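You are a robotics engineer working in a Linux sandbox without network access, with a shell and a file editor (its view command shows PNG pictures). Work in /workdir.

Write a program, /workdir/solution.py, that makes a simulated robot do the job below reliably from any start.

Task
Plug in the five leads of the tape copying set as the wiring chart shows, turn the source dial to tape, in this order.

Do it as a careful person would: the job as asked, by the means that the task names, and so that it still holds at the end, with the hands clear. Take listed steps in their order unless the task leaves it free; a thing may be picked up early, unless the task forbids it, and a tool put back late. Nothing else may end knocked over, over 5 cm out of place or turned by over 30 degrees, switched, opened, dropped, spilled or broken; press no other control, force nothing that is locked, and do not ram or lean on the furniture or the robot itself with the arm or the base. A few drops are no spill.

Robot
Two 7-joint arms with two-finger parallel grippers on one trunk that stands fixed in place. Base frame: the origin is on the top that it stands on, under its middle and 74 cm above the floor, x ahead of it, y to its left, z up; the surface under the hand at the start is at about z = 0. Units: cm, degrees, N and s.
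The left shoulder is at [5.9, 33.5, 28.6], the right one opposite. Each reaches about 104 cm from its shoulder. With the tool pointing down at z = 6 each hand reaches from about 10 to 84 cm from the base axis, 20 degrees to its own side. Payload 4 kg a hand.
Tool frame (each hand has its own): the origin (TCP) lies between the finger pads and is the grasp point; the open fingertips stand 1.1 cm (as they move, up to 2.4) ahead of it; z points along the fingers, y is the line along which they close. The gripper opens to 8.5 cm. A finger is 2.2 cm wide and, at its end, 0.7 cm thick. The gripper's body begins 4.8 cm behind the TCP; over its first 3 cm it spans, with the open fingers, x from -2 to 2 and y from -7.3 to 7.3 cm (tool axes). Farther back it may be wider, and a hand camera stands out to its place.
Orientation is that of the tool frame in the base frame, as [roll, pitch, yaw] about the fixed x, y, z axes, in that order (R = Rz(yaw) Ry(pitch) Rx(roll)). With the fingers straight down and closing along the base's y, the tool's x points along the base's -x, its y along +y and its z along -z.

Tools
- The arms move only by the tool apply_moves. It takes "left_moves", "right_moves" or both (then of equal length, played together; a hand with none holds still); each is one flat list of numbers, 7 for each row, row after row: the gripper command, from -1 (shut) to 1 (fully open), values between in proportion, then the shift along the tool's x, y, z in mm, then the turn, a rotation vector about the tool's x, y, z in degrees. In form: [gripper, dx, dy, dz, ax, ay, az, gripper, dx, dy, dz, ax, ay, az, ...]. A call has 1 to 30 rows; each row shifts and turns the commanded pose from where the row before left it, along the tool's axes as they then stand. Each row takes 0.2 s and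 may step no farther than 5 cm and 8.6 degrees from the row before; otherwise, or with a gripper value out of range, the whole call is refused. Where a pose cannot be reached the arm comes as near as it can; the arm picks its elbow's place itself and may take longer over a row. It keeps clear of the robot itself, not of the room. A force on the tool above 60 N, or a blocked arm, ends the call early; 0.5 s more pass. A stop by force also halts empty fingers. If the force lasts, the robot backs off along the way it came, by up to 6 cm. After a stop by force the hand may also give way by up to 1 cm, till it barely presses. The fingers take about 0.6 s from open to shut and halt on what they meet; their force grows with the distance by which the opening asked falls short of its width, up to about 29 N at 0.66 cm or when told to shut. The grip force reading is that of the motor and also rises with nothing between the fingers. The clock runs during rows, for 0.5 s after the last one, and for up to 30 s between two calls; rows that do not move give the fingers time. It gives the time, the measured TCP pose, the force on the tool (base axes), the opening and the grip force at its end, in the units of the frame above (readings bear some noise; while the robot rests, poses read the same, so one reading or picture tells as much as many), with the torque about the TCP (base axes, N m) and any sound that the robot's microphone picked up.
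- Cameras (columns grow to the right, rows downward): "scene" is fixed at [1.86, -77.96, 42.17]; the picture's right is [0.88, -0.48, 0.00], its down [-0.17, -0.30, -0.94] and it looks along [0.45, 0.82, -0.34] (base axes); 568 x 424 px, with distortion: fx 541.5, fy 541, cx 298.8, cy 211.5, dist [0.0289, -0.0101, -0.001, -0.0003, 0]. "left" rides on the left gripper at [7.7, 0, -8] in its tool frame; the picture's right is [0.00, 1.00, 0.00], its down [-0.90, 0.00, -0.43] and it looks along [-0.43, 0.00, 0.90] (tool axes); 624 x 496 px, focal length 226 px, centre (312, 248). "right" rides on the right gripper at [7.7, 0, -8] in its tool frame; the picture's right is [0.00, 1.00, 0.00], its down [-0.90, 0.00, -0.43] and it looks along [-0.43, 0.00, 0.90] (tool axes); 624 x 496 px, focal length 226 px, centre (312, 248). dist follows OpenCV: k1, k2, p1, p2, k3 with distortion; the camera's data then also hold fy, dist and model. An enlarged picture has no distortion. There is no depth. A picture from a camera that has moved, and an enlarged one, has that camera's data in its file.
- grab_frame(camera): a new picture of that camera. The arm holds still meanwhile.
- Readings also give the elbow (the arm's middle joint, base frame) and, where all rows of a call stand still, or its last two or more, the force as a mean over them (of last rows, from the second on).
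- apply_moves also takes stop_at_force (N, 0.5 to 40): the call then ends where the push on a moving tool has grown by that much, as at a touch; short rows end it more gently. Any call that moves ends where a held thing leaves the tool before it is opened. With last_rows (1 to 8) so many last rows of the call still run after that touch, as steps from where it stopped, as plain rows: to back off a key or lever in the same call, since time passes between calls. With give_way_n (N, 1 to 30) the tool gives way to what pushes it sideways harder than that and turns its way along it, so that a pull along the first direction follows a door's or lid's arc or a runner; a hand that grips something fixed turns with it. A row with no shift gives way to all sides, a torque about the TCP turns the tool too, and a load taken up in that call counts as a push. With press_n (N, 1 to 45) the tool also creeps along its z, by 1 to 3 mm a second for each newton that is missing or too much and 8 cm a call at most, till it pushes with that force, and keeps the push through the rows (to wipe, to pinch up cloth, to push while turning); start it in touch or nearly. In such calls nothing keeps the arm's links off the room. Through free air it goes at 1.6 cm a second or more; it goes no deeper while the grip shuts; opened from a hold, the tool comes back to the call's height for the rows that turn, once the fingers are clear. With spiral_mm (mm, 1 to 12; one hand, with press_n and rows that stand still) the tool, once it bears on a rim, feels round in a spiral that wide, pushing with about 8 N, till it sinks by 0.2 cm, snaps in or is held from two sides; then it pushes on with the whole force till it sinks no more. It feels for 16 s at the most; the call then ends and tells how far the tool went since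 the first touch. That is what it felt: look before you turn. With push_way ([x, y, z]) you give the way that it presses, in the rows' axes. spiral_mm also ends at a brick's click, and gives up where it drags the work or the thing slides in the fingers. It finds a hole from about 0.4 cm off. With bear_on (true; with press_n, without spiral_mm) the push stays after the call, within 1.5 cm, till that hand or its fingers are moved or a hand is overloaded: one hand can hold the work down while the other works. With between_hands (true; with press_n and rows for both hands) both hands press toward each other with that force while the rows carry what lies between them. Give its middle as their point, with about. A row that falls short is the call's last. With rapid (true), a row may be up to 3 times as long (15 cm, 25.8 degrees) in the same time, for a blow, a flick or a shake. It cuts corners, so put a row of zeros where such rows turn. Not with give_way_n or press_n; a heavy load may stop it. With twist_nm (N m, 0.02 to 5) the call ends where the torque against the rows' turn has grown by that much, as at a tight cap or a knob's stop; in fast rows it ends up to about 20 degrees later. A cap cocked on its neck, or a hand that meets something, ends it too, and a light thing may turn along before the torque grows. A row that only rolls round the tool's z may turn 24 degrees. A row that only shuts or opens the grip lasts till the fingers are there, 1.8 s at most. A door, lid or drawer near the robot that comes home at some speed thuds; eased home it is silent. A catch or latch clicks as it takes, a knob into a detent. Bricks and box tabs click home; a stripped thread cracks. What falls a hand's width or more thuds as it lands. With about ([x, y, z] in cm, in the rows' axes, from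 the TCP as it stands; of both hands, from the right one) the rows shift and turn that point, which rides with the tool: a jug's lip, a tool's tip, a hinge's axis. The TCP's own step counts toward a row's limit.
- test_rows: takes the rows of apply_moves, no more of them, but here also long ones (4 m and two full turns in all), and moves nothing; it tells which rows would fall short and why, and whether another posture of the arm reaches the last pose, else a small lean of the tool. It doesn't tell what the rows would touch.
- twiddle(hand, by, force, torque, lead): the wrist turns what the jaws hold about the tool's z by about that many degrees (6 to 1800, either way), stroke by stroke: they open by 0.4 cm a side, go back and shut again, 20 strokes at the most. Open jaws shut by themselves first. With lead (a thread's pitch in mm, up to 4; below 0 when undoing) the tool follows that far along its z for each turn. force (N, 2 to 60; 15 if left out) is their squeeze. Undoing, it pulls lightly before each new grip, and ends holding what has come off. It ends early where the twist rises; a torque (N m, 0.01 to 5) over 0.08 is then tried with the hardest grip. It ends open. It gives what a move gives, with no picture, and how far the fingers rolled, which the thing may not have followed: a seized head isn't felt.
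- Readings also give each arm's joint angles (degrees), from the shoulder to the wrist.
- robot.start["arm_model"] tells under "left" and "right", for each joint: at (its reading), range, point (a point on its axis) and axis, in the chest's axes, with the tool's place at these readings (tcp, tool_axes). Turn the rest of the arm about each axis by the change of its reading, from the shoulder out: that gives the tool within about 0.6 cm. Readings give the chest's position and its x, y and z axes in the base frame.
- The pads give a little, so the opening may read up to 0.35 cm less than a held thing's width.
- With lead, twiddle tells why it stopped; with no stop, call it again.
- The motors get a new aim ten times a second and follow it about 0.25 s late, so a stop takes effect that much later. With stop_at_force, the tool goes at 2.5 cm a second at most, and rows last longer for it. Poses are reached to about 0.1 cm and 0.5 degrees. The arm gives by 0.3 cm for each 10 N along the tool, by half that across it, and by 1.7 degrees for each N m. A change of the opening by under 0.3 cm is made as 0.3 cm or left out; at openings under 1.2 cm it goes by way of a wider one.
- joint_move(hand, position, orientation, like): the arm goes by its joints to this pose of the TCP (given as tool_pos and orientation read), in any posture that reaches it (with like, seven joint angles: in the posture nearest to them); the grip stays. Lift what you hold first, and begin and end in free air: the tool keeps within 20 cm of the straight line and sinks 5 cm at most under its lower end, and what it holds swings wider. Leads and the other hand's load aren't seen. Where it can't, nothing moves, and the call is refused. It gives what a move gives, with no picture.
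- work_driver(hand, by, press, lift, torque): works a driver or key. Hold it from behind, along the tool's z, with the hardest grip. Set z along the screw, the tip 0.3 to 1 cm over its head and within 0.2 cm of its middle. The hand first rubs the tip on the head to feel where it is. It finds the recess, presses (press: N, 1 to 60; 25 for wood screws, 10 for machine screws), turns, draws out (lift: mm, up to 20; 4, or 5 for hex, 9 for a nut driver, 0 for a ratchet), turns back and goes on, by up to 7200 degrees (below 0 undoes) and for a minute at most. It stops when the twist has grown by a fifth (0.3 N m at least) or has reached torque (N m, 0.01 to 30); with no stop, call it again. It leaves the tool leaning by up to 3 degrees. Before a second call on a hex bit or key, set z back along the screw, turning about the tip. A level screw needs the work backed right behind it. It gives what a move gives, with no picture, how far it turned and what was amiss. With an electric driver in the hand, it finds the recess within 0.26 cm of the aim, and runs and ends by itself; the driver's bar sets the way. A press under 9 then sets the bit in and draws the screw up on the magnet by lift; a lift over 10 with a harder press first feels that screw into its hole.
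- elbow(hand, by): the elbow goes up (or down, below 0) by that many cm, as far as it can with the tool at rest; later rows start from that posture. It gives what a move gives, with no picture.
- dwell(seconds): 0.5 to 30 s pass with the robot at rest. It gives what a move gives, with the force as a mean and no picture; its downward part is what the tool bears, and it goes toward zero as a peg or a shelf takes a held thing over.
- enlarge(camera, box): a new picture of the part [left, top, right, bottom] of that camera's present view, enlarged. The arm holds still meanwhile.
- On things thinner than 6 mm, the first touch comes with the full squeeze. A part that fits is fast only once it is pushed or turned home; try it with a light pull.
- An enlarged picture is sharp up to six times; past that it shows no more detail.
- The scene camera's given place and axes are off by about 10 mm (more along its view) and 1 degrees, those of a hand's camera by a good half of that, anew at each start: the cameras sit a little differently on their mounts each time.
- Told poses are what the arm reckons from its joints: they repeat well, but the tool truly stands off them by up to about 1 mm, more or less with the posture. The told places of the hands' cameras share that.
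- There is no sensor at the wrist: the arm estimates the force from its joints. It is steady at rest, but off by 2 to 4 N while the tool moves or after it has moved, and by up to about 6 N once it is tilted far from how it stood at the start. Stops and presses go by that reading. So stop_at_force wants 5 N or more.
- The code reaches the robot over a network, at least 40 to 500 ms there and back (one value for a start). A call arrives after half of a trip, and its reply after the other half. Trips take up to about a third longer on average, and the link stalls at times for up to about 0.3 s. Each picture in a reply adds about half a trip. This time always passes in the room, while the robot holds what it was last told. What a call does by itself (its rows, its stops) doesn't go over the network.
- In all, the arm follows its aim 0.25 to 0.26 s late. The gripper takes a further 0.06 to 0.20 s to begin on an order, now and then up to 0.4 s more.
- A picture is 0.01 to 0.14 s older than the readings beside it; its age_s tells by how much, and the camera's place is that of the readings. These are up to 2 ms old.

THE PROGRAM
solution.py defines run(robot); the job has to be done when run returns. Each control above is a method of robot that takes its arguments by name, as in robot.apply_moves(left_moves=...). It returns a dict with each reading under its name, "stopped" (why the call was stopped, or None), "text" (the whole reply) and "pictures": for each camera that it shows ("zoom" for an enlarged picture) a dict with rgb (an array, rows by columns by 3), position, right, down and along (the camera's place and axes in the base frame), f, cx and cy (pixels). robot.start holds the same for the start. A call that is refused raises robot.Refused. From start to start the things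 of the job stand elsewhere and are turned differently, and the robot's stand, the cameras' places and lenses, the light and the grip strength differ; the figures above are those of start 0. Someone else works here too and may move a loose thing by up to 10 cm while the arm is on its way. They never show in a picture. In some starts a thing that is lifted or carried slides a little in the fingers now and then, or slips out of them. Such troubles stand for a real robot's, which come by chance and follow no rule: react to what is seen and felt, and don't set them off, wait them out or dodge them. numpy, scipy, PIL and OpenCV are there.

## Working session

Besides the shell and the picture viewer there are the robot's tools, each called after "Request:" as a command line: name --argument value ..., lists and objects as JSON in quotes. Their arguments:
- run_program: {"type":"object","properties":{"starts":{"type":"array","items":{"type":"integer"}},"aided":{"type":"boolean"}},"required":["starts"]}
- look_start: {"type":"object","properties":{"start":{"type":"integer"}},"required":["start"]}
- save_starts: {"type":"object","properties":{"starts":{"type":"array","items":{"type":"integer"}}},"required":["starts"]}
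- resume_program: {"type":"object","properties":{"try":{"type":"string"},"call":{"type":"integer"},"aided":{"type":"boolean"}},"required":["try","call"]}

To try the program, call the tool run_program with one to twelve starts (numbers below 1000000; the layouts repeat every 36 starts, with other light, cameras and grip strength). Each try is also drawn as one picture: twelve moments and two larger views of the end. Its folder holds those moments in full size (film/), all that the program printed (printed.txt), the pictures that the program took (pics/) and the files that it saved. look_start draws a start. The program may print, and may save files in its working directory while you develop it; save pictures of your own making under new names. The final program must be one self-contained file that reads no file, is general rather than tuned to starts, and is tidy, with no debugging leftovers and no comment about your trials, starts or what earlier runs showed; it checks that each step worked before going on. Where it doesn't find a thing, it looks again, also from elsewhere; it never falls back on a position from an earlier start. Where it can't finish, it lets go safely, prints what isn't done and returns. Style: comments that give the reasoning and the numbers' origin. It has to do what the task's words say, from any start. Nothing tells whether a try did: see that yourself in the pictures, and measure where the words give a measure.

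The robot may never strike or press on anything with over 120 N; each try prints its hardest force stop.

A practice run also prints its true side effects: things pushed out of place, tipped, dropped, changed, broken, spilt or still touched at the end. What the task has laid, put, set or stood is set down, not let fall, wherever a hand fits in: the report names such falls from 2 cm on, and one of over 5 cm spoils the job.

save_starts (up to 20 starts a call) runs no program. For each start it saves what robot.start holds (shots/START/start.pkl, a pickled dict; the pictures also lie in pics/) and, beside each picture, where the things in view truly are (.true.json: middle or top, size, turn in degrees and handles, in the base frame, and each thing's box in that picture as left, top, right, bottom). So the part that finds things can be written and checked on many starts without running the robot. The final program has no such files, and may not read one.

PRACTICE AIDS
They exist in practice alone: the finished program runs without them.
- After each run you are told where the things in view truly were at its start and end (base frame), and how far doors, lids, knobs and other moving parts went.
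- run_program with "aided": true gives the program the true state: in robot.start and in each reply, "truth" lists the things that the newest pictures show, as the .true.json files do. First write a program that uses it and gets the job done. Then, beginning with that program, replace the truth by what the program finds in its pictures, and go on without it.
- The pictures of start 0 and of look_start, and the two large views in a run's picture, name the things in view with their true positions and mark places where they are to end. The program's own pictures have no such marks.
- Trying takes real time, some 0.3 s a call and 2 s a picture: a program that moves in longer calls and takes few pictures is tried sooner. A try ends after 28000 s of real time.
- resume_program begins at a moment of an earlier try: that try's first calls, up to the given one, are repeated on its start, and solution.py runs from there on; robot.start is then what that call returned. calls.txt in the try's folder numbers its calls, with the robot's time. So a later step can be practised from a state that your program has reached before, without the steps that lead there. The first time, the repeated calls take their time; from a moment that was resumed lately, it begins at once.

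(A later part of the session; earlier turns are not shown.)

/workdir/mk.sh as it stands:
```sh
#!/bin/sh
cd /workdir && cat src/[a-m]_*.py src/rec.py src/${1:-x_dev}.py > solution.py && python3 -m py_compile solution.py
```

```bash
cd /workdir && cat src/g_job.py src/rec.py src/x_dev.py dev.py mkres.py
```

```text
# ---------------------------------------------------------------- the job

CARRY = 5.0  # height of a carried plug's axis: over the plugged cords, and low in case it slips
STAGE = 9.0  # this far before a device, the camera sees a held plug against the wood
SNAG = 9.0  # a pull on a carried plug that would begin to drag a device
GATE = 0.45  # a plug meets its socket's catch this far short of home
HANGING = 44.0  # held by one plug at this height, a lead hangs clear of the table
LOOP = 21.0  # how far the loop of a plugged lead reaches out from the devices
TABLE = 64.0  # the table's ends are 69 from the middle of the row


@dataclass(eq=False)
class Plan:
    arm: Arm
    plug: Plug
    grip: Grip
    cost: float
    end: tuple = None


class Job:
    def __init__(self, robot):
        readings = dict(robot.start)
        self.arms = [Arm(robot, name, readings) for name in ("left", "right")]
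        self.arm = None
        self.devices = copying_set()
        self.failed = []  # plans that came to nothing
        self.presses = collections.Counter()
        self.lifts = collections.Counter()
        self.lies_at = {}  # for each lead, the y at which it was last seen or laid
        self.tries = 0  # how often the present step has failed; a repeated look is taken from elsewhere
        self.dial_set = False

    @property
    def placed(self):
        return [device for device in self.devices.values() if device.front is not None]

    @property
    def middle(self):
        """The middle of the row's front, on the table."""
        return (self.devices["cassette player"].front * 0.27 + self.devices["audio converter"].front * 0.73) * (1, 1, 0)

    def state(self, end):
        """True where the plug is home, False where it is only started, None where the socket is empty."""
        return self.devices[end[0]].plugged.get(end[1])

    def take_over(self, arm):
        """One arm works at a time; the other stands out of its way."""
        if arm is not self.arm:
            if self.arm:
                self.arm.park()
            self.arm = None
            arm.jump(*HOME)
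            self.arm = arm

    def arm_for(self, y):
        """The arm at work, unless that place lies well over on the other's side."""
        return self.arm if self.arm and self.arm.side * y > -10 else self.arms[int(y < 0)]

    def persist(self, step, *arguments):
        """Do a step, with up to six tries."""
        for self.tries in range(6):
            try:
                result = step(*arguments)
                self.tries = 0
                return result
            except Trouble as trouble:
                note('TROUBLE', step.__name__, trouble)
                self.let_go()
                last = trouble
        self.tries = 0
        raise last

    def let_go(self):
        """Lay down what the hand holds, open it and go up."""
        arm = self.arm
        if arm is None:
            return
        if arm.opening == 0 and arm.read("finger_gap") > 0.2:
            arm.push(-UP, max(0.1, arm.place[2] - TIP - 0.15), 7)
        if arm.opening < 1:
            arm.set_opening(arm.read("finger_gap") + PLAY)
        if arm.place[2] < ABOVE - 6:
            arm.shift(6 * UP)

    # ------------------------------------------------------------ looking

    def calibrate(self):
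        """Look at the devices' print from many sides and work out how the camera sits. Returns the views."""
        arm, side = self.arm, self.arm.side
        views = []
        for x, y, z, yaw, tilt, roll in ((45, 0, 24, 0, -10, 0), (42, -4, 24, 75, 0, 0), (35, -16, 18, 35, 30, 0),
                                         (34, -14, 24, 0, 20, 0), (36, -4, 18, 0, 20, -25), (36, -4, 17, 0, 45, 0),
                                         (36, 10, 19, -30, 25, 0), (34, 8, 24, 0, 20, 0)):
            arm.move(([x, side * y - 5, z + self.tries], tool_axes(side * yaw, tilt, side * roll)))
            views.append(arm.look())
        mount = fit_mount(views)
        if mount is None:
            raise Trouble(f"the {arm.name} camera could not be calibrated")
        arm.mount = mount
        return [View(view.picture, mount) for view in views[3::2]]

    def view_from(self, target, yaws, distance):
        """Bring the camera to look at a point from 40 degrees above, along the first of the yaws that it can."""
        arm = self.arm
        if arm.opening < FULL_GAP:
            arm.set_opening(FULL_GAP)
        yaws = np.asarray(yaws) + (0, 12, -12)[self.tries % 3]
        for farther, yaw, tilt in itertools.product((0, 4, 8), yaws, (20, 10, 0, 30)):
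            axes = tool_axes(yaw, tilt)
            eye = target + (distance + farther) * (0.643 * UP - 0.766 * heading(yaw))
            pose = eye - axes @ CAMERA_AT, axes
            if arm.ease(pose) > 2 and clearance(pose, FULL_GAP, self.placed) > 2.0:
                if np.linalg.norm(arm.place - pose[0]) < 14 and arm.can(pose) and all(
                        clearance(((arm.place + pose[0]) / 2, tool), FULL_GAP, self.placed) > 1.5 for tool in (arm.axes, axes)):
                    return arm.move(pose)
                with contextlib.suppress(Unreachable):
                    return arm.travel(pose)
        raise Trouble(f"the {arm.name} camera cannot get a view of {np.round(target)}")

    def view_above(self, target, yaw):
        """Bring the camera as nearly straight above a point as the arm's reach allows."""
        arm = self.arm
        poses = []
        for tilt, height in itertools.product((0, 10, 20), (ABOVE + 3 * (self.tries % 2), ABOVE - 3)):
            axes = tool_axes(yaw, tilt)
            poses.append(arm.reachable((target - axes @ CAMERA_AT) * (1, 1, 0) + height * UP, axes))
        for pose in sorted(poses, key=lambda pose: np.linalg.norm((arm.camera_pose(*pose)[0] - target)[:2]) // 2):
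            if clearance(pose, arm.opening, self.placed) > 2.0:
                with contextlib.suppress(Unreachable):
                    return arm.travel(pose)
        raise Trouble(f"the {arm.name} camera cannot get above {np.round(target)}")

    def find(self, device, guess):
        """Find a device within a hand's width of a guess."""
        views, way = [], np.sign(guess[1])
        for yaws in ((0, 15 * way), (30 * way, -20 * way)):
            self.view_from(guess, yaws, 30)
            views.append(self.arm.look(guess, 2 if self.tries < 2 else 1.3))
        spread = np.array([-1, 1]) * (9 + 2 * self.tries)
        likeness, front, yaw = find_device(views, device, guess[0] + spread, guess[1] + spread)
        if likeness < 0.4:
            raise Trouble(f"the {device.name} was not found")
        device.front, device.yaw = front, yaw

    def find_beside(self, device, neighbour, way):
        """Find a device that stands next to a known one, on its left (way 1) or its right (-1)."""
        self.find(device, neighbour.front + way * ((device.size[0] + neighbour.size[0]) / 2 + 4) * heading(90))
        if len(device.sockets) == 1:
            self.measure(device, *device.sockets, 24)

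    def measure(self, device, label, distance=18):
        """Bring a device's pose up to date, exactly at one of its sockets."""
        arm, spread = self.arm, np.array([-3.5, 3.5])
        for lost in (False, True):
            if lost:
                self.find(device, device.front)
            self.view_from(device.socket(label), device.yaw + np.array([0, 10, -10]) * arm.side, distance)
            likeness, front, yaw = find_device([arm.look(device.front, 1.6 if len(device.sockets) > 1 else 3)], device,
                                               device.front[0] + spread, device.front[1] + spread)
            if likeness > 0.4:
                break
        device.front, device.yaw = front, yaw
        views = [arm.look(device.socket(label), 5)]
        self.view_from(device.socket(label), device.yaw + np.array([35, -35, 20, -20]) * arm.side, distance)
        views.append(arm.look(device.socket(label), 5))
        centre, yaw, share = fit_socket(views, label, device.socket(label), device.yaw)
        note('socket', device.name, label, centre, 'yaw %.1f pattern %.1f like %.2f share %.2f' % (yaw, device.yaw, likeness, share))
        if share < 0.6:
            raise Trouble(f"the socket {label} of the {device.name} could not be made out")
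        if len(device.sockets) == 1:
            device.yaw = yaw
        device.front = device.front + (centre - device.socket(label)) * (1, 1, 0)

    def table_map(self, views, x_range, y_range, cell):
        hidden = [device.corners() for device in self.placed]
        box = np.array(list(itertools.product((-BODY - RELIEF, 0), (-1.5, 1.5), (-0.8, 0.8))))
        for device in self.placed:
            hidden += [device.socket(label) + box @ turned([0, 0, device.yaw]).T for label in device.plugged]
        return TableMap(views, x_range, y_range, cell, hidden)

    def survey(self, y):
        """A map of the table before the devices, for half a metre to either side of y."""
        self.take_over(self.arm_for(y))
        arm, x = self.arm, self.middle[0]
        arm.travel((np.array([x - 12 - 3 * (self.tries % 2), np.clip(y, -40, 40), 38.0]), tool_axes(0, -10)))
        y_range = np.clip([y - 50, y + 50], self.middle[1] - TABLE, self.middle[1] + TABLE)
        return self.table_map([arm.look([x - 18, y + aside, 0], 2) for aside in (-22, 22)], (8, x + 14), y_range, 0.1)

    def loose_plugs(self, lead):
        """The lead's plugs that lie on the table, the left one first, and a map that shows them."""
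        count = sum(self.state(end) is None for end in lead.ends)
        best = [], None
        for y in (self.lies_at.get(lead.colour, self.middle[1]), self.middle[1] + 30, self.middle[1] - 30):
            table = self.survey(y)
            best = max(best, (table.plugs(lead)[:count], table), key=lambda found: len(found[0]))
            if len(best[0]) == count:
                break
        plugs, table = best
        if not plugs:
            raise Trouble(f"no loose plug of the {lead.colour} lead is to be seen")
        for other in LEADS:
            seen = table.plugs(other, 0.6) if other.colour not in self.lies_at else []
            if seen:
                self.lies_at[other.colour] = np.mean([plug.front[1] for plug in seen])
        self.lies_at[lead.colour] = np.mean([plug.front[1] for plug in plugs])
        return sorted(plugs, key=lambda plug: -plug.at(-BODY - RELIEF)[1]), table

    def look_closely(self, plug, yaw):
        """The plug as it lies now, seen from nearly straight above with the tool at this yaw."""
        middle = plug.at(-BODY / 2)
        self.view_above(middle - 3 * heading(yaw), yaw)
        table = self.table_map([self.arm.look(middle, 4)], middle[0] + np.array([-9, 9]), middle[1] + np.array([-9, 9]), 0.05)
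        for seen in table.plugs(plug.lead):
            if np.linalg.norm(seen.front - plug.front) < 1.5 and abs(wrapped(seen.yaw - plug.yaw)) < 20:
                return seen
        raise Trouble(f"the {plug.lead.colour} plug is no longer where it was")

    def plug_in_socket(self, lead, end):
        """The plug that sticks in a socket, seen from above; None where there is none."""
        device = self.devices[end[0]]
        socket, ahead = device.socket(end[1]), heading(device.yaw)
        self.take_over(self.arm_for(socket[1]))
        self.view_above(socket - 3 * ahead, device.yaw)
        table = TableMap([self.arm.look(socket - 2 * ahead, 5)], socket[0] + np.array([-9, 3]), socket[1] + np.array([-6, 6]),
                         0.05, [other.corners() for other in self.placed], SOCKET_Z)
        for plug in table.plugs(lead):
            if np.linalg.norm((plug.front - socket)[:2]) < 1.5 and abs(wrapped(plug.yaw - device.yaw)) < 20:
                note('in socket', end, ((socket - plug.front) @ turned([0, 0, device.yaw]))[:2], 'yaw %.1f like %.2f' % (plug.yaw - device.yaw, plug.likeness))
                return dataclasses.replace(plug, front=np.array([*plug.front[:2], SOCKET_Z]))
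        note('in socket', end, None)
        return None

    # ------------------------------------------------------------ planning

    def takes(self, plug, table, tilts, behinds=(GRIP,), turns=(0,)):
        """The ways in which an arm could take a plug where it lies. Those that have failed there before cost more."""
        failed = [plan for plan in self.failed if np.linalg.norm(plan.plug.front - plug.front) < 1]
        for arm, tilt, behind, turn in itertools.product(self.arms, tilts, behinds, turns):
            grip = Grip.from_table(plug.lead, tilt, behind, turn)
            pose = grip.pose(plug.front, plug.yaw)
            if arm.ease(pose) > 0.5 and clearance(pose, plug.lead.width + PLAY, self.placed) > 0.5:
                cost = 2 / arm.ease(pose) + 0.1 * (arm is not self.arm) + 0.3 * bool(turn) + abs(behind - GRIP) \
                    + 3 * table.crowding(plug, behind) \
                    + sum(1 + (plan.arm is arm) + (plan.grip == grip) + (plan.grip.behind == behind) for plan in failed) / 2
                yield Plan(arm, plug, grip, cost)

    def can_put(self, plan, front, yaw):
        """Whether the plan's arm can bring its plug to that pose without passing the end of joint 7's travel."""
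        take, put = plan.grip.pose(plan.plug.front, plan.plug.yaw), plan.grip.pose(front, yaw)
        return plan.arm.ease(put) > 0.5 and abs(plan.arm.stretch(*take)[2] - plan.arm.stretch(*put)[2]) < 180 \
            and clearance(put, plan.plug.lead.width + PLAY, self.placed) > 0.3

    def insertions(self, plug, table, end):
        """The plans by which a plug could go from where it lies into that socket."""
        device = self.devices[end[0]]
        socket, ahead = device.socket(end[1]), heading(device.yaw)
        for plan in self.takes(plug, table, (0, 4, 8, 12, 15, 18, 22)):
            ease = plan.arm.ease(*(plan.grip.pose(socket + way * ahead, device.yaw) for way in (-2.5, 0.5)))
            if ease > 0.5 and self.can_put(plan, socket, device.yaw):
                yield dataclasses.replace(plan, end=end, cost=plan.cost + 2 / ease + abs(plan.grip.tilt - 10) / 20)

    # ------------------------------------------------------------ handling things

    def settle(self, device):
        """Slide a device back against the batten behind it, which then holds it against the push of a plug."""
        arm, ahead = self.arm, heading(device.yaw)
        # The shut fingers push below the sockets; the devices slide at 9 to 14 N.
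        for tilt in (15, 10, 5):
            place, axes = Grip(tilt, 1.6, FINGER + 1.0).pose(device.front, device.yaw)
            if arm.ease((place, axes)) > 0.5:
                break
        arm.travel((place + 4 * UP, axes), (place, axes), (place + 3 * ahead, axes))
        arm.set_opening(0.0)
        arm.move((place, axes), step=1.0, stop_at_force=10)
        arm.push(ahead, 5.0, 22)
        gone = (arm.place - place) @ ahead - 1.0
        note('settled', device.name, '%.1f' % gone)
        device.front = device.front + gone * ahead
< truncated lines 282-371 >
...e, (0, 10, -10, 20, -20), (GRIP, 0.6, 2.4), (0, 180)):
                for cost, front in spots:
                    if self.can_put(plan, front, 0.0):
                        choices.append((plan.cost + abs(plan.grip.tilt) / 20 + cost / 10, plan, front))
                        break
        if not choices:
            raise Trouble(f"no hand can get at the {lead.colour} lead")
        _, plan, front = min(choices, key=lambda choice: choice[0])
        note('RELAY', lead.colour, plan.arm.name, plan.grip, plan.plug.front, 'yaw %.0f to' % plan.plug.yaw, front)

        def route(plug, grip):
            # The last stretch goes the way that the plug points, so that the cord does not turn it when it is let go.
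            return [*self.carry_way(plug, grip, front + (-4, 0, CARRY), 0.0), grip.pose(front + 1.5 * UP, 0.0)]

        plug, grip = self.pick_up(plan, route)
        plan.arm.move(*route(plug, grip), step=2.0, stop_at_force=SNAG)
        self.let_go()
        self.lies_at[lead.colour] = front[1]
        self.failed.remove(plan)

    def release(self, ahead):
        """Let go of a plug in a socket and rise clear of it."""
        self.arm.set_opening(2.6)
        self.arm.shift(4 * UP - 0.5 * ahead)

    def connect(self, plan):
        """Take a plug from the table and push it into its socket."""
        self.take_over(plan.arm)
        arm, lead = plan.arm, plan.plug.lead
        device, label = self.devices[plan.end[0]], plan.end[1]
        self.measure(device, label)
        socket, ahead = device.socket(label), heading(device.yaw)
        before, over = socket - (lead.pin + 0.7) * ahead, (CARRY - SOCKET_Z) * UP
        stage = socket - STAGE * ahead + over
        plug, grip = self.pick_up(plan, lambda plug, grip: [*self.carry_way(plug, grip, stage, device.yaw), *(
            grip.pose(front, device.yaw) for front in (before, socket + 0.5 * ahead))])
        arm.move(*self.carry_way(plug, grip, stage, device.yaw), step=2.0, stop_at_force=SNAG)
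        self.check_grip(lead)
        view = arm.look(arm.place + arm.axes[:, 2] * 2, 5)
        front, rear = grip.seen_shifts(view, arm.tool_seen(view), lead)
        note('held %.2f %.2f gap %.2f' % (front, rear, arm.read("finger_gap")))
        if abs(front - rear) < 0.3 and abs(front + rear) < 1.0:
            grip = dataclasses.replace(grip, behind=grip.behind + (front + rear) / 2)
        elif self.tries < 2:
            raise Trouble(f"the {lead.colour} plug sits askew in the fingers")
        arm.move(grip.pose(before + over, device.yaw), grip.pose(before, device.yaw), step=1.0, stop_at_force=SNAG)
        arm.move(grip.pose(before + 0.2 * ahead, device.yaw))
        self.check_grip(lead)
        arm.snapped = False
        arm.push(ahead, lead.pin + 2.0, 15)
        seat = grip.pose(socket, device.yaw)[0]
        short = (seat - arm.place) @ ahead
        note('pushed short %.2f' % short, arm.read('contact_force'), arm.snapped)
        # A pin that stands on the device's front comes away freely; one that has entered holds on.
        if not arm.snapped and short > lead.pin - 0.2 and not arm.push(-ahead, 5.0, 6)["stopped"]:
            raise Trouble(f"the {lead.colour} plug missed the socket {label}")
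        arm.drive(ahead, short + 1.2)
        self.check_grip(lead)
        note('DONE' if arm.snapped else 'STARTED', plan.end, arm.read('contact_force'), (arm.place - seat) @ turned([0, 0, device.yaw]))
        device.plugged[label] = arm.snapped
        self.failed.remove(plan)
        self.release(ahead)

    def press_home(self, lead, end):
        """Push a started plug home from behind its body, where the pads slid on it."""
        device, label = self.devices[end[0]], end[1]
        plug = self.plug_in_socket(lead, end)
        if plug is None:
            del device.plugged[label]
            return
        ahead = heading(device.yaw)
        # The more the tool leans, the harder the wrist can push.
        for tilt, arm in itertools.product((35, 25, 10, 0) if self.presses[end] else (10, 0), sorted(self.arms, key=lambda arm: arm is not self.arm)):
            place, axes = Grip.behind_body(tilt).pose(plug.front, device.yaw)
            if arm.ease((place, axes), (place + 2 * ahead, axes)) > 1:
                break
        self.presses[end] += 1
        self.take_over(arm)
        arm.set_opening(2.6)
        arm.travel((place + 3 * UP, axes), (place, axes), (place + 2 * ahead, axes))
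        arm.move((place, axes), step=1.0, stop_at_force=10)
        arm.set_opening(0.0)
        arm.snapped = False
        note('regrip tilt', tilt, arm.name, arm.read('finger_gap'))
        arm.drive(ahead, 2.0)
        note('DONE' if arm.snapped else 'STARTED', end, arm.read('contact_force'))
        device.plugged[label] = arm.snapped
        self.release(ahead)

    def look_at_dial(self):
        converter = self.devices["audio converter"]
        middle = converter.front + DIAL_BACK * heading(converter.yaw) + (DIAL_TOP - SOCKET_Z) * UP
        self.view_above(middle - 3 * heading(converter.yaw), converter.yaw)
        return read_dial(self.arm.look(middle, 6), converter)

    def turn_dial(self):
        """Take the dial by its bar and turn it to TAPE, which is its end stop."""
        goal = self.devices["audio converter"].yaw + TAPE
        yaw, middle = self.look_at_dial()
        if abs(wrapped(yaw - goal)) > 6:
            place = middle + (TIP - 1.2) * UP
            turn = [(place, tool_axes(angle)) for angle in np.linspace(yaw, goal - 3, 4)]
            self.take_over(max(self.arms, key=lambda arm: arm.ease(*turn) * (-1) ** self.tries))
            arm = self.arm
            arm.set_opening(2.6)
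            arm.travel((place + 3 * UP, turn[0][1]), *turn)
            arm.move(turn[0], step=1.0, stop_at_force=10)
            arm.set_opening(0.0)
            note('dial gap', arm.read('finger_gap'), arm.name, arm.read('contact_force'))
            reply = arm.play(arm.rows(turn[1:], turn=4.5), twist_nm=0.8)
            note('turned', arm.read('orientation'), arm.read('moment'), arm.read('contact_force'), reply.get('heard'), reply['stopped'])
            arm.set_opening(2.6)
            arm.shift(5 * UP)
            yaw, _ = self.look_at_dial()
            if abs(wrapped(yaw - goal)) > 6:
                raise Trouble(f"the dial stands {abs(wrapped(yaw - goal)):.0f} degrees off TAPE")
        self.dial_set = True

    # ------------------------------------------------------------ the steps in their order

    def set_up(self):
        """Calibrate the cameras, find the devices and settle them, each half of the row with its own arm."""
        battery, player, converter, drive, speaker = self.devices.values()
        for arm in self.arms:
            arm.park()
        self.take_over(self.arms[0])
        _, converter.front, converter.yaw = find_device(self.persist(self.calibrate), converter, (30.0, 56.0), (-40.0, 30.0))
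        self.persist(self.find_beside, player, converter, 1)
        self.persist(self.find_beside, battery, player, 1)
        for device in (battery, player):
            self.persist(self.settle, device)
        self.take_over(self.arms[1])
        self.persist(self.calibrate)
        self.persist(self.find_beside, drive, converter, -1)
        self.persist(self.find_beside, speaker, drive, -1)
        for device in (speaker, drive, converter):
            self.persist(self.settle, device)

    def in_the_way(self, lead, table):
        """Whether a plug of a wholly loose lead lies where the loop of an earlier lead hangs or will hang.

        From there it could only be taken by threading its cord through that loop, which would drag the devices."""
        spans = [sorted(self.devices[name].socket(label)[1] for name, label in earlier.ends) for earlier in LEADS[:LEADS.index(lead)]]
        return all(self.state(end) is None for end in lead.ends) and any(
            right - 5 < plug.front[1] < left + 5 and plug.front[0] > self.middle[0] - LOOP
            for plug in table.plugs(lead, 0.55) for right, left in spans)

    def next_plug(self, lead):
        """Do the next thing that gets the lead's plugs nearer to being home."""
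        for end in lead.ends:
            if self.state(end) is False:
                return self.press_home(lead, end)
        plugs, table = self.loose_plugs(lead)
        for other in reversed(LEADS[LEADS.index(lead):]):
            if self.lifts[other.colour] < 3 and self.in_the_way(other, table):
                self.lies_at[other.colour] = np.mean([plug.front[1] for plug in table.plugs(other, 0.55)])
                self.lay_aside(other)
                self.lifts[other.colour] += 1
                return
        ends = [end for end in lead.ends if self.state(end) is None]
        sockets = [self.devices[name].socket(label) for name, label in ends]
        # The plug on the side to which the lead must go leads the way, so that the cord is not crossed.
        leftward = np.mean(sockets, axis=0)[1] > self.lies_at[lead.colour]
        plans = [dataclasses.replace(plan, cost=plan.cost + 1.5 * (len(plugs) > 1 and leftward == bool(index)) + 4 * (index != place))
                 for (index, plug), (place, end) in itertools.product(enumerate(plugs), enumerate(ends))
                 for plan in self.insertions(plug, table, end)]
        if self.tries == 3 and len(ends) == 2:
            return self.lay_aside(lead)
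        if not plans or self.tries in (2, 4):
            return self.relay(plugs, table, np.mean(sockets, axis=0) - (10, 0, SOCKET_Z))
        plan = min(plans, key=lambda plan: plan.cost)
        note('PLAN', plan.arm.name, lead.colour, plan.end, plan.grip.tilt, 'cost %.1f' % plan.cost)
        self.connect(plan)

    def work(self):
        self.set_up()
        for lead in LEADS:
            for _ in range(14):
                if not all(self.state(end) for end in lead.ends):
                    self.persist(self.next_plug, lead)
        for lead in LEADS:
            for end in lead.ends:
                self.plug_in_socket(lead, end)
        self.persist(self.turn_dial)
        self.arm.park()


class Recorder:
    def __init__(self, robot):
        self._robot, self.start, self.Refused, self.log = robot, robot.start, robot.Refused, []
    def __getattr__(self, name):
        f = getattr(self._robot, name)
        def call(**kw):
            try:
                r = f(**kw)
            except self.Refused as e:
                self.log.append((name, kw, str(e))); raise
            self.log.append((name, kw, dict(r)))
            return r
        return call
    def save(self):
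        import pickle
        pickle.dump((dict(self.start), self.log), open('log.pkl', 'wb'))


NOTES = []
REC = []


def note(*what):
    NOTES.append('%d ' % len(REC[0].log) + ' '.join(str(np.round(w, 2)) if isinstance(w, np.ndarray) else str(w) for w in what))


def run(robot):
    import traceback, pickle
    robot = Recorder(robot)
    REC.append(robot)
    job = Job(robot)
    maps = []
    plain = job.table_map
    def table_map(views, x, y, cell):
        t = plain(views, x, y, cell)
        maps.append(dict(i=len(robot.log), x=x, y=y, cell=cell, rgb=t.rgb, plugged={n: dict(d.plugged) for n, d in job.devices.items()}, hand=job.arm.name,
                         devices={n: (d.front, d.yaw) for n, d in job.devices.items()}))
        return t
    job.table_map = table_map
    try:
        job.work()
    except Exception:
        note(traceback.format_exc()[-700:])
        print(NOTES[-1][-200:])
    finally:
        robot.save()
        pickle.dump(dict(maps=maps, mounts={a.name: a.mount for a in job.arms}), open('dev.pkl', 'wb'))
        open('notes.txt', 'w').write('\n'.join(NOTES) + '\n')
        print('seated', sum(sum(d.plugged.values()) for d in job.devices.values()), 'dial', job.dial_set, 'started', sum('STARTED' in n for n in NOTES), 'troubles', sum('TROUBLE' in n for n in NOTES))
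import pickle, glob, sys, time
import numpy as np, cv2
from mont import mont
np.set_printoptions(precision=2,suppress=True,linewidth=170)
for f in sorted(glob.glob('src/[a-m]_*.py')): exec(compile(open(f).read(),f,'exec'))
def load(run):
    start,log=pickle.load(open(run+'/log.pkl','rb')); rd=dict(start); out=[]
    for i,(n,kw,r) in enumerate(log):
        if isinstance(r,str): continue
        if n in('grab_frame','enlarge'):
            out.append(dict(i=i+1,hand=kw['camera'],zoom=n=='enlarge',pic=list(r['pictures'].values())[0],rd=dict(rd),truth=r.get('truth')))
        else: rd.update(r)
    return out
def calls(run,a,b,text=0):
    start,log=pickle.load(open(run+'/log.pkl','rb'))
    for i in range(a,b+1):
        n,kw,r=log[i-1]
        if isinstance(r,str): print(i,n,'REFUSED',r[:150]); continue
        if 'time' not in r or n in('enlarge','grab_frame','test_rows'): continue
        h=kw.get('hand') or ('left' if 'left_moves' in kw else 'right'); m=np.array(kw.get(h+'_moves',[0]*7)).reshape(-1,7)
        print(i,r['time'],h[0],len(m),'sum',m[:,1:4].sum(0).round(0),{k:v for k,v in kw.items() if k in('press_n','stop_at_force','spiral_mm')} or '',r[h+'_tool_pos'],r[h+'_orientation'],'F',r[h+'_contact_force'],'gap',r[h+'_finger_gap'],r[h+'_grasp_force'],r.get('heard',''),(r['stopped'] or '')[:40])
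        if text: print('    ',[l for l in r['text'].split('\n') if not l.startswith(('left_','right_','chest','time'))])
def pics(run,idx,cols=4,sc=.6,out='v/a.png',crop=None):
    L={l['i']:l for l in load(run)}; ims=[]
    for i in idx:
        im=L[i]['pic']['rgb'][...,::-1]
        if crop: im=im[crop]
        ims.append(cv2.resize(im,None,fx=sc,fy=sc,interpolation=cv2.INTER_AREA))
    cv2.imwrite(out,mont(ims,cols,idx))
def maps(run,sel=None,cols=3,out='v/a.png',close=False,sc=.5):
    M=[m for m in pickle.load(open(run+'/dev.pkl','rb'))['maps'] if (m['cell']<.08)==close and (sel is None or m['i'] in sel)]
    cv2.imwrite(out,mont([cv2.resize(m['rgb'][::-1,::-1,::-1],None,fx=sc,fy=sc,interpolation=cv2.INTER_AREA) for m in M],cols,[m['i'] for m in M]))
"""python3 mkres.py RUN MAPINDEX [x_file]: build solution.py that resumes at the survey that ended at that call"""
import pickle, sys, subprocess
run, i = sys.argv[1], int(sys.argv[2])
d = pickle.load(open(f'runs/{run}/dev.pkl', 'rb'))
m = [m for m in d['maps'] if m['i'] == i][0]
subprocess.run(['./mk.sh', *sys.argv[3:]])
state = dict(mounts={k: v.tolist() for k, v in d['mounts'].items()}, hand=m['hand'], plugged=m['plugged'],
             devices={n: (f.tolist(), float(y)) for n, (f, y) in m['devices'].items()})
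open('solution.py', 'a').write(f'''

STATE = {state!r}


def restore(job):
    for a in job.arms:
        a.mount = np.array(STATE['mounts'][a.name]); a.opening = a.read('finger_gap')
        if a.name == STATE['hand']: job.arm = a
    for n, p in STATE['plugged'].items(): job.devices[n].plugged = p
    for n, (f, y) in STATE['devices'].items(): job.devices[n].front, job.devices[n].yaw = np.array(f), y


Job.set_up = restore
''')
```

```bash
cd /workdir && sed -n 278,375p src/g_job.py
```

```text
        arm.push(ahead, 5.0, 22)
        gone = (arm.place - place) @ ahead - 1.0
        note('settled', device.name, '%.1f' % gone)
        device.front = device.front + gone * ahead
        arm.shift(-1.5 * ahead)
        arm.shift(6 * UP)

    def pick_up(self, plan, route):
        """Look at a plan's plug from near by and shut the fingers on it. Returns the plug and the grip as it came out.

        route gives, for a plug and a grip, the poses that are to follow; nothing is taken unless they are in reach."""
        self.take_over(plan.arm)
        arm, grip = plan.arm, plan.grip
        self.failed.append(plan)  # until it has worked
        plug = self.look_closely(plan.plug, plan.plug.yaw + grip.turn)
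        note('plug', plug.front, 'yaw %.0f like %.2f' % (plug.yaw, plug.likeness))
        place, axes = grip.pose(plug.front, plug.yaw)
        arm.set_opening(plug.lead.width + PLAY)
        arm.travel((place + 2.5 * UP, axes), (place, axes), *route(plug, grip))
        arm.play(arm.rows([(place, axes)], step=0.5), stop_at_force=10)
        high = arm.place[2] - place[2]
        # Only a plug that is to go into a socket must be held just so; any other may come with a cord.
        if high > (0.2 if plan.end else 0.45):
            raise Trouble(f"the fingers met something {high:.1f} cm above the table")
        arm.set_opening(0.0)
        gap = arm.read("finger_gap")
        note('picked gap %.2f high %.2f grip %.1f' % (gap, high, arm.read('grasp_force')))
        if abs(gap - plug.lead.width) > (0.22 if plan.end else 0.55):
            arm.set_opening(max(gap, plug.lead.width) + PLAY)
            raise Trouble(f"the fingers shut on {gap:.1f} cm, which is not a {plug.lead.colour} plug")
        return plug, dataclasses.replace(grip, drop=grip.drop - (high + arm.place[2] - place[2]) / 2)

    def carry_way(self, plug, grip, front, yaw):
        """Poses that lift a lying plug and take it there; the tool leans otherwise only where the reach needs it."""
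        start = plug.front * (1, 1, 0) + CARRY * UP
        turn = wrapped(yaw - plug.yaw)
        poses = [grip.pose(start, plug.yaw)]
        for share in np.linspace(0, 1, 5)[1:]:
            choices = [grip.pose(start + share * (front - start), plug.yaw + share * turn, grip.tilt + lean)
                       for lean in sorted(range(-28, 29, 4), key=abs)]
            poses.append(max(choices, key=lambda pose: min(self.arm.ease(pose), 1.5)))
        return poses

    def check_grip(self, lead):
        if abs(self.arm.read("finger_gap") - lead.width) > 0.22:
            raise Trouble(f"the {lead.colour} plug slipped out of the fingers")

    def lay_aside(self, lead):
        """Lift a whole lead by one plug, which draws it out from among the others, and lay it down at its berth."""
        plugs, table = self.loose_plugs(lead)
        side = np.sign(lead.berth)
        yaw = 20 * side  # the way that this side's wrist likes it
        spot, ahead = self.middle + (-7, lead.berth, lead.height / 2), heading(yaw)
        # A cord that lies on this one before its bend, 25 cm from the plug, would be lifted with it.
        plans = [dataclasses.replace(plan, cost=plan.cost + abs(plan.grip.tilt) / 20 + max(0, 32 - table.uppermost(plug)) / 10)
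                 for plug in plugs for plan in self.takes(plug, table, (0, 10, -10, 20), (GRIP, 0.6, 2.4), (0, 180))
                 if plan.arm.side == side and self.can_put(plan, spot, yaw)]
        if not plans:
            return self.relay(plugs, table, spot - (0, 25 * side, 0))
        plan = min(plans, key=lambda plan: plan.cost)
        note('ASIDE', lead.colour, plan.arm.name, plan.grip, 'cost %.1f' % plan.cost, 'upper', [round(table.uppermost(plug)) for plug in plugs], plugs.index(plan.plug))
        across = heading(yaw + 90) * (4 if plan.plug is plugs[0] else -4)

        def route(plug, grip):
            # The cord keeps the bend of its U. The far plug lands first; then the hand goes back and forth to lay the U.
            laying = (3 * ahead - across + HANGING * UP, 3 * ahead - across + (HANGING - 6) * UP,
                      -12 * ahead - across / 2 + 21 * UP, -11 * ahead + across + 12 * UP, across + 2 * UP)
            points = [(plug.front + CARRY * UP, plug.yaw), (plug.at(-6) + HANGING * UP, plug.yaw), *((spot + point, yaw) for point in laying)]
            return [plan.arm.reachable(*grip.pose(*point)) for point in points]

        plug, grip = self.pick_up(plan, route)
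        plan.arm.move(*route(plug, grip), step=2.0, stop_at_force=SNAG)
        if plan.arm.read("finger_gap") < 0.2:
            raise Trouble(f"the {lead.colour} lead slipped out of the fingers")
        self.let_go()
        self.lies_at[lead.colour] = spot[1]
        self.failed.remove(plan)

    def relay(self, plugs, table, goal):
        """Lay one of the plugs down afresh, pointing ahead, on free table as near to the goal as an arm can bring it."""
        lead = plugs[0].lead
        anchors = [self.devices[name].socket(label) for name, label in lead.ends if self.state((name, label)) is not None]
        taken = np.max([share for colour, share in table.share.items() if colour != lead.colour], axis=0) + ~table.open
        spots = []
        for back, left in itertools.product((7, 10, 14, 18), np.arange(-55, 56, 2.5)):
            spot = Plug(lead, self.middle + (-back, left, lead.height / 2), 0.0)
            room = spot.at(*patch((-6, 2.5), (-2.2, 2.2), 0.15).T)
            if all(np.linalg.norm(spot.front - anchor) < 30 for anchor in anchors) \
                    and all(np.linalg.norm(spot.front - plug.front) > 4 for plug in plugs):
                spots.append((np.linalg.norm(spot.front - goal) + 300 * np.mean(table.value(taken, room) > 0.5), spot.front))
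        spots.sort(key=lambda spot: spot[0])
        choices = []
        for plug in plugs:
            for plan in self.takes(plug, table, (0, 10, -10, 20, -20), (GRIP, 0.6, 2.4), (0, 180)):
                for cost, front in spots:
                    if self.can_put(plan, front, 0.0):
                        choices.append((plan.cost + abs(plan.grip.tilt) / 20 + cost / 10, plan, front))
                        break
```

```bash
cd /workdir && ./mk.sh && wc solution.py && ls runs | tail -3 && df -h /workdir | tail -1
```

```text
 1321  8622 70939 solution.py
018_start3
018_start8
019_start8
/dev/vda        252G  3.1G   79G   4% /
```

Request:
run_program --starts '[0,10,8]'

```text
start 0: the program ran to its end; ended at 1368 s after 763 calls; force stops 0; side effects: none; picture: runs/020_start0/film.png
truly, at the start (base frame, cm): red lead middle [22.2, 26.8, 0.3]; red plug middle [34.3, 28.5, 0.6], turned -97.0 degrees; red plug middle [33.6, 22.2, 0.6], turned -97.0 degrees; yellow lead middle [22.0, 9.1, 0.3]; yellow plug middle [32.3, 15.4, 0.6], turned -74.0 degrees; yellow plug middle [34.1, 9.2, 0.6], turned -74.0 degrees; green lead middle [23.7, 0.2, 0.3]; green plug middle [35.6, 3.3, 0.6], turned -90.0 degrees; green plug middle [35.6, -3.1, 0.6], turned -90.0 degrees; white lead middle [27.1, -20.0, 0.2]; white plug middle [37.9, -17.0, 0.6], turned -75.0 degrees; white plug middle [39.5, -23.2, 0.6], turned -75.0 degrees; blue lead middle [21.0, -26.3, 0.3]; blue plug middle [32.8, -23.9, 0.5], turned -94.0 degrees; blue plug middle [32.3, -30.3, 0.5], turned -94.0 degrees; source dial middle [50.8, -6.9, 8.1], turned to 0.0 degrees (shut 0.0, open 120.0)
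truly, at the end (base frame, cm): red lead middle [34.3, 2.9, 1.8]; red plug middle [45.8, 9.0, 3.6], turned -90.0 degrees; red plug middle [45.9, -2.7, 3.6], turned -90.0 degrees; yellow lead middle [34.3, 28.0, 1.6]; yellow plug middle [45.4, 33.8, 3.6], turned -83.0 degrees; yellow plug middle [45.7, 24.8, 3.6], turned -89.0 degrees; green lead middle [34.8, -23.7, 1.7]; green plug middle [45.9, -14.4, 3.6], turned -90.0 degrees; green plug middle [45.4, -34.1, 3.5], turned -92.0 degrees; white lead middle [34.8, 8.9, 1.8]; white plug middle [45.8, 12.8, 3.6], turned -90.0 degrees; white plug middle [45.9, 0.9, 3.6], turned -90.0 degrees; blue lead middle [34.3, -16.5, 1.7]; blue plug middle [45.7, -10.5, 3.6], turned -90.0 degrees; blue plug middle [45.5, -22.6, 3.6], turned -89.0 degrees; source dial middle [53.0, -6.7, 8.1], turned to 0.0 degrees (shut 0.0, open 120.0)
truly, parts that move: source dial turns from 0 (shut) to 120 (open) degrees: 0 at the start, 0 to 0 on the way, 0 at the end
^^^^^^^^
  File "solution.py", line 1016, in pick_up
    raise Trouble(f"the fingers met something {high:.1f} cm above the table")
<run_path>.Trouble: the fingers met something 1.5 cm above the table

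seated 9 dial False started 4 troubles 7

start 10: the program ran to its end; ended at 1182 s after 658 calls; force stops 0; side effects: none; picture: runs/020_start10/film.png
truly, at the start (base frame, cm): red lead middle [26.1, 29.7, 0.3]; red plug middle [38.4, 30.4, 0.6], turned -102.0 degrees; red plug middle [37.0, 24.1, 0.6], turned -102.0 degrees; yellow lead middle [21.8, 11.3, 0.3]; yellow plug middle [32.2, 17.5, 0.6], turned -74.0 degrees; yellow plug middle [33.9, 11.4, 0.6], turned -74.0 degrees; green lead middle [28.4, 1.3, 0.3]; green plug middle [40.7, 1.9, 0.6], turned -102.0 degrees; green plug middle [39.3, -4.4, 0.6], turned -102.0 degrees; white lead middle [27.3, -16.4, 0.3]; white plug middle [37.2, -9.2, 0.6], turned -69.0 degrees; white plug middle [39.5, -15.1, 0.6], turned -69.0 degrees; blue lead middle [24.1, -33.0, 0.3]; blue plug middle [34.3, -26.6, 0.5], turned -74.0 degrees; blue plug middle [36.2, -32.8, 0.5], turned -74.0 degrees; source dial middle [52.2, -6.5, 8.1], turned to 0.0 degrees (shut 0.0, open 120.0)
truly, at the end (base frame, cm): red lead middle [34.3, 3.1, 1.9]; red plug middle [45.9, 8.7, 3.6], turned -90.0 degrees; red plug middle [45.9, -2.0, 3.6], turned -91.0 degrees; yellow lead middle [34.2, 27.0, 1.6]; yellow plug middle [45.2, 32.3, 3.6], turned -81.0 degrees; yellow plug middle [45.7, 24.6, 3.6], turned -91.0 degrees; green lead middle [34.9, -23.0, 1.7]; green plug middle [45.6, -13.6, 3.6], turned -90.0 degrees; green plug middle [45.9, -32.7, 3.6], turned -90.0 degrees; white lead middle [34.3, 7.0, 1.8]; white plug middle [45.9, 12.5, 3.6], turned -90.0 degrees; white plug middle [45.9, 1.6, 3.6], turned -91.0 degrees; blue lead middle [34.2, -15.9, 1.7]; blue plug middle [45.5, -9.8, 3.6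], turned -89.0 degrees; blue plug middle [45.6, -21.8, 3.6], turned -90.0 degrees; source dial middle [52.9, -6.1, 8.1], turned to 120.0 degrees (shut 0.0, open 120.0)
truly, parts that move: source dial turns from 0 (shut) to 120 (open) degrees: 0 at the start, 0 to 120 on the way, 120 at the end
seated 10 dial True started 2 troubles 0

start 8: the program ran to its end; ended at 1534 s after 933 calls; force stops 0; side effects: none; picture: runs/020_start8/film.png
truly, at the start (base frame, cm): red lead middle [23.3, 33.8, 0.3]; red plug middle [35.5, 32.2, 0.6], turned -112.0 degrees; red plug middle [33.0, 26.3, 0.6], turned -112.0 degrees; yellow lead middle [26.9, 21.7, 0.3]; yellow plug middle [38.2, 17.4, 0.6], turned -126.0 degrees; yellow plug middle [34.4, 12.2, 0.6], turned -126.0 degrees; green lead middle [25.8, -1.1, 0.4]; green plug middle [35.6, 6.5, 0.6], turned -62.0 degrees; green plug middle [37.9, 0.7, 0.6], turned -70.0 degrees; white lead middle [23.9, -2.1, 0.5]; white plug middle [36.2, -6.5, 0.6], turned -119.0 degrees; white plug middle [30.7, -11.6, 0.6], turned -129.0 degrees; blue lead middle [28.4, -23.1, 0.3]; blue plug middle [40.4, -24.7, 0.5], turned -113.0 degrees; blue plug middle [37.8, -30.6, 0.5], turned -113.0 degrees; source dial middle [52.9, -7.0, 8.1], turned to 0.0 degrees (shut 0.0, open 120.0)
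truly, at the end (base frame, cm): red lead middle [34.3, 3.0, 1.9]; red plug middle [45.8, 9.5, 3.6], turned -90.0 degrees; red plug middle [45.9, -3.1, 3.6], turned -90.0 degrees; yellow lead middle [34.2, 28.2, 1.6]; yellow plug middle [45.4, 33.5, 3.6], turned -82.0 degrees; yellow plug middle [45.7, 25.3, 3.7], turned -91.0 degrees; green lead middle [30.9, -23.8, 0.9]; green plug middle [45.8, -14.7, 3.6], turned -90.0 degrees; green plug middle [35.3, -38.1, 0.6], turned -116.0 degrees; white lead middle [34.4, 7.1, 1.8]; white plug middle [45.9, 13.3, 3.6], turned -90.0 degrees; white plug middle [45.9, 0.5, 3.6], turned -90.0 degrees; blue lead middle [34.3, -16.3, 1.7]; blue plug middle [45.7, -10.8, 3.6], turned -90.0 degrees; blue plug middle [45.4, -23.1, 3.6], turned -98.0 degrees; source dial middle [53.0, -7.1, 8.1], turned to 120.0 degrees (shut 0.0, open 120.0)
truly, parts that move: source dial turns from 0 (shut) to 120 (open) degrees: 0 at the start, 0 to 120 on the way, 120 at the end
arm.look(middle, 6), converter)
  File "solution.py", line 490, in read_dial
    raise Trouble("the dial's pointer could not be made out")
<run_path>.Trouble: the dial's pointer could not be made out

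seated 9 dial False started 3 troubles 9
```

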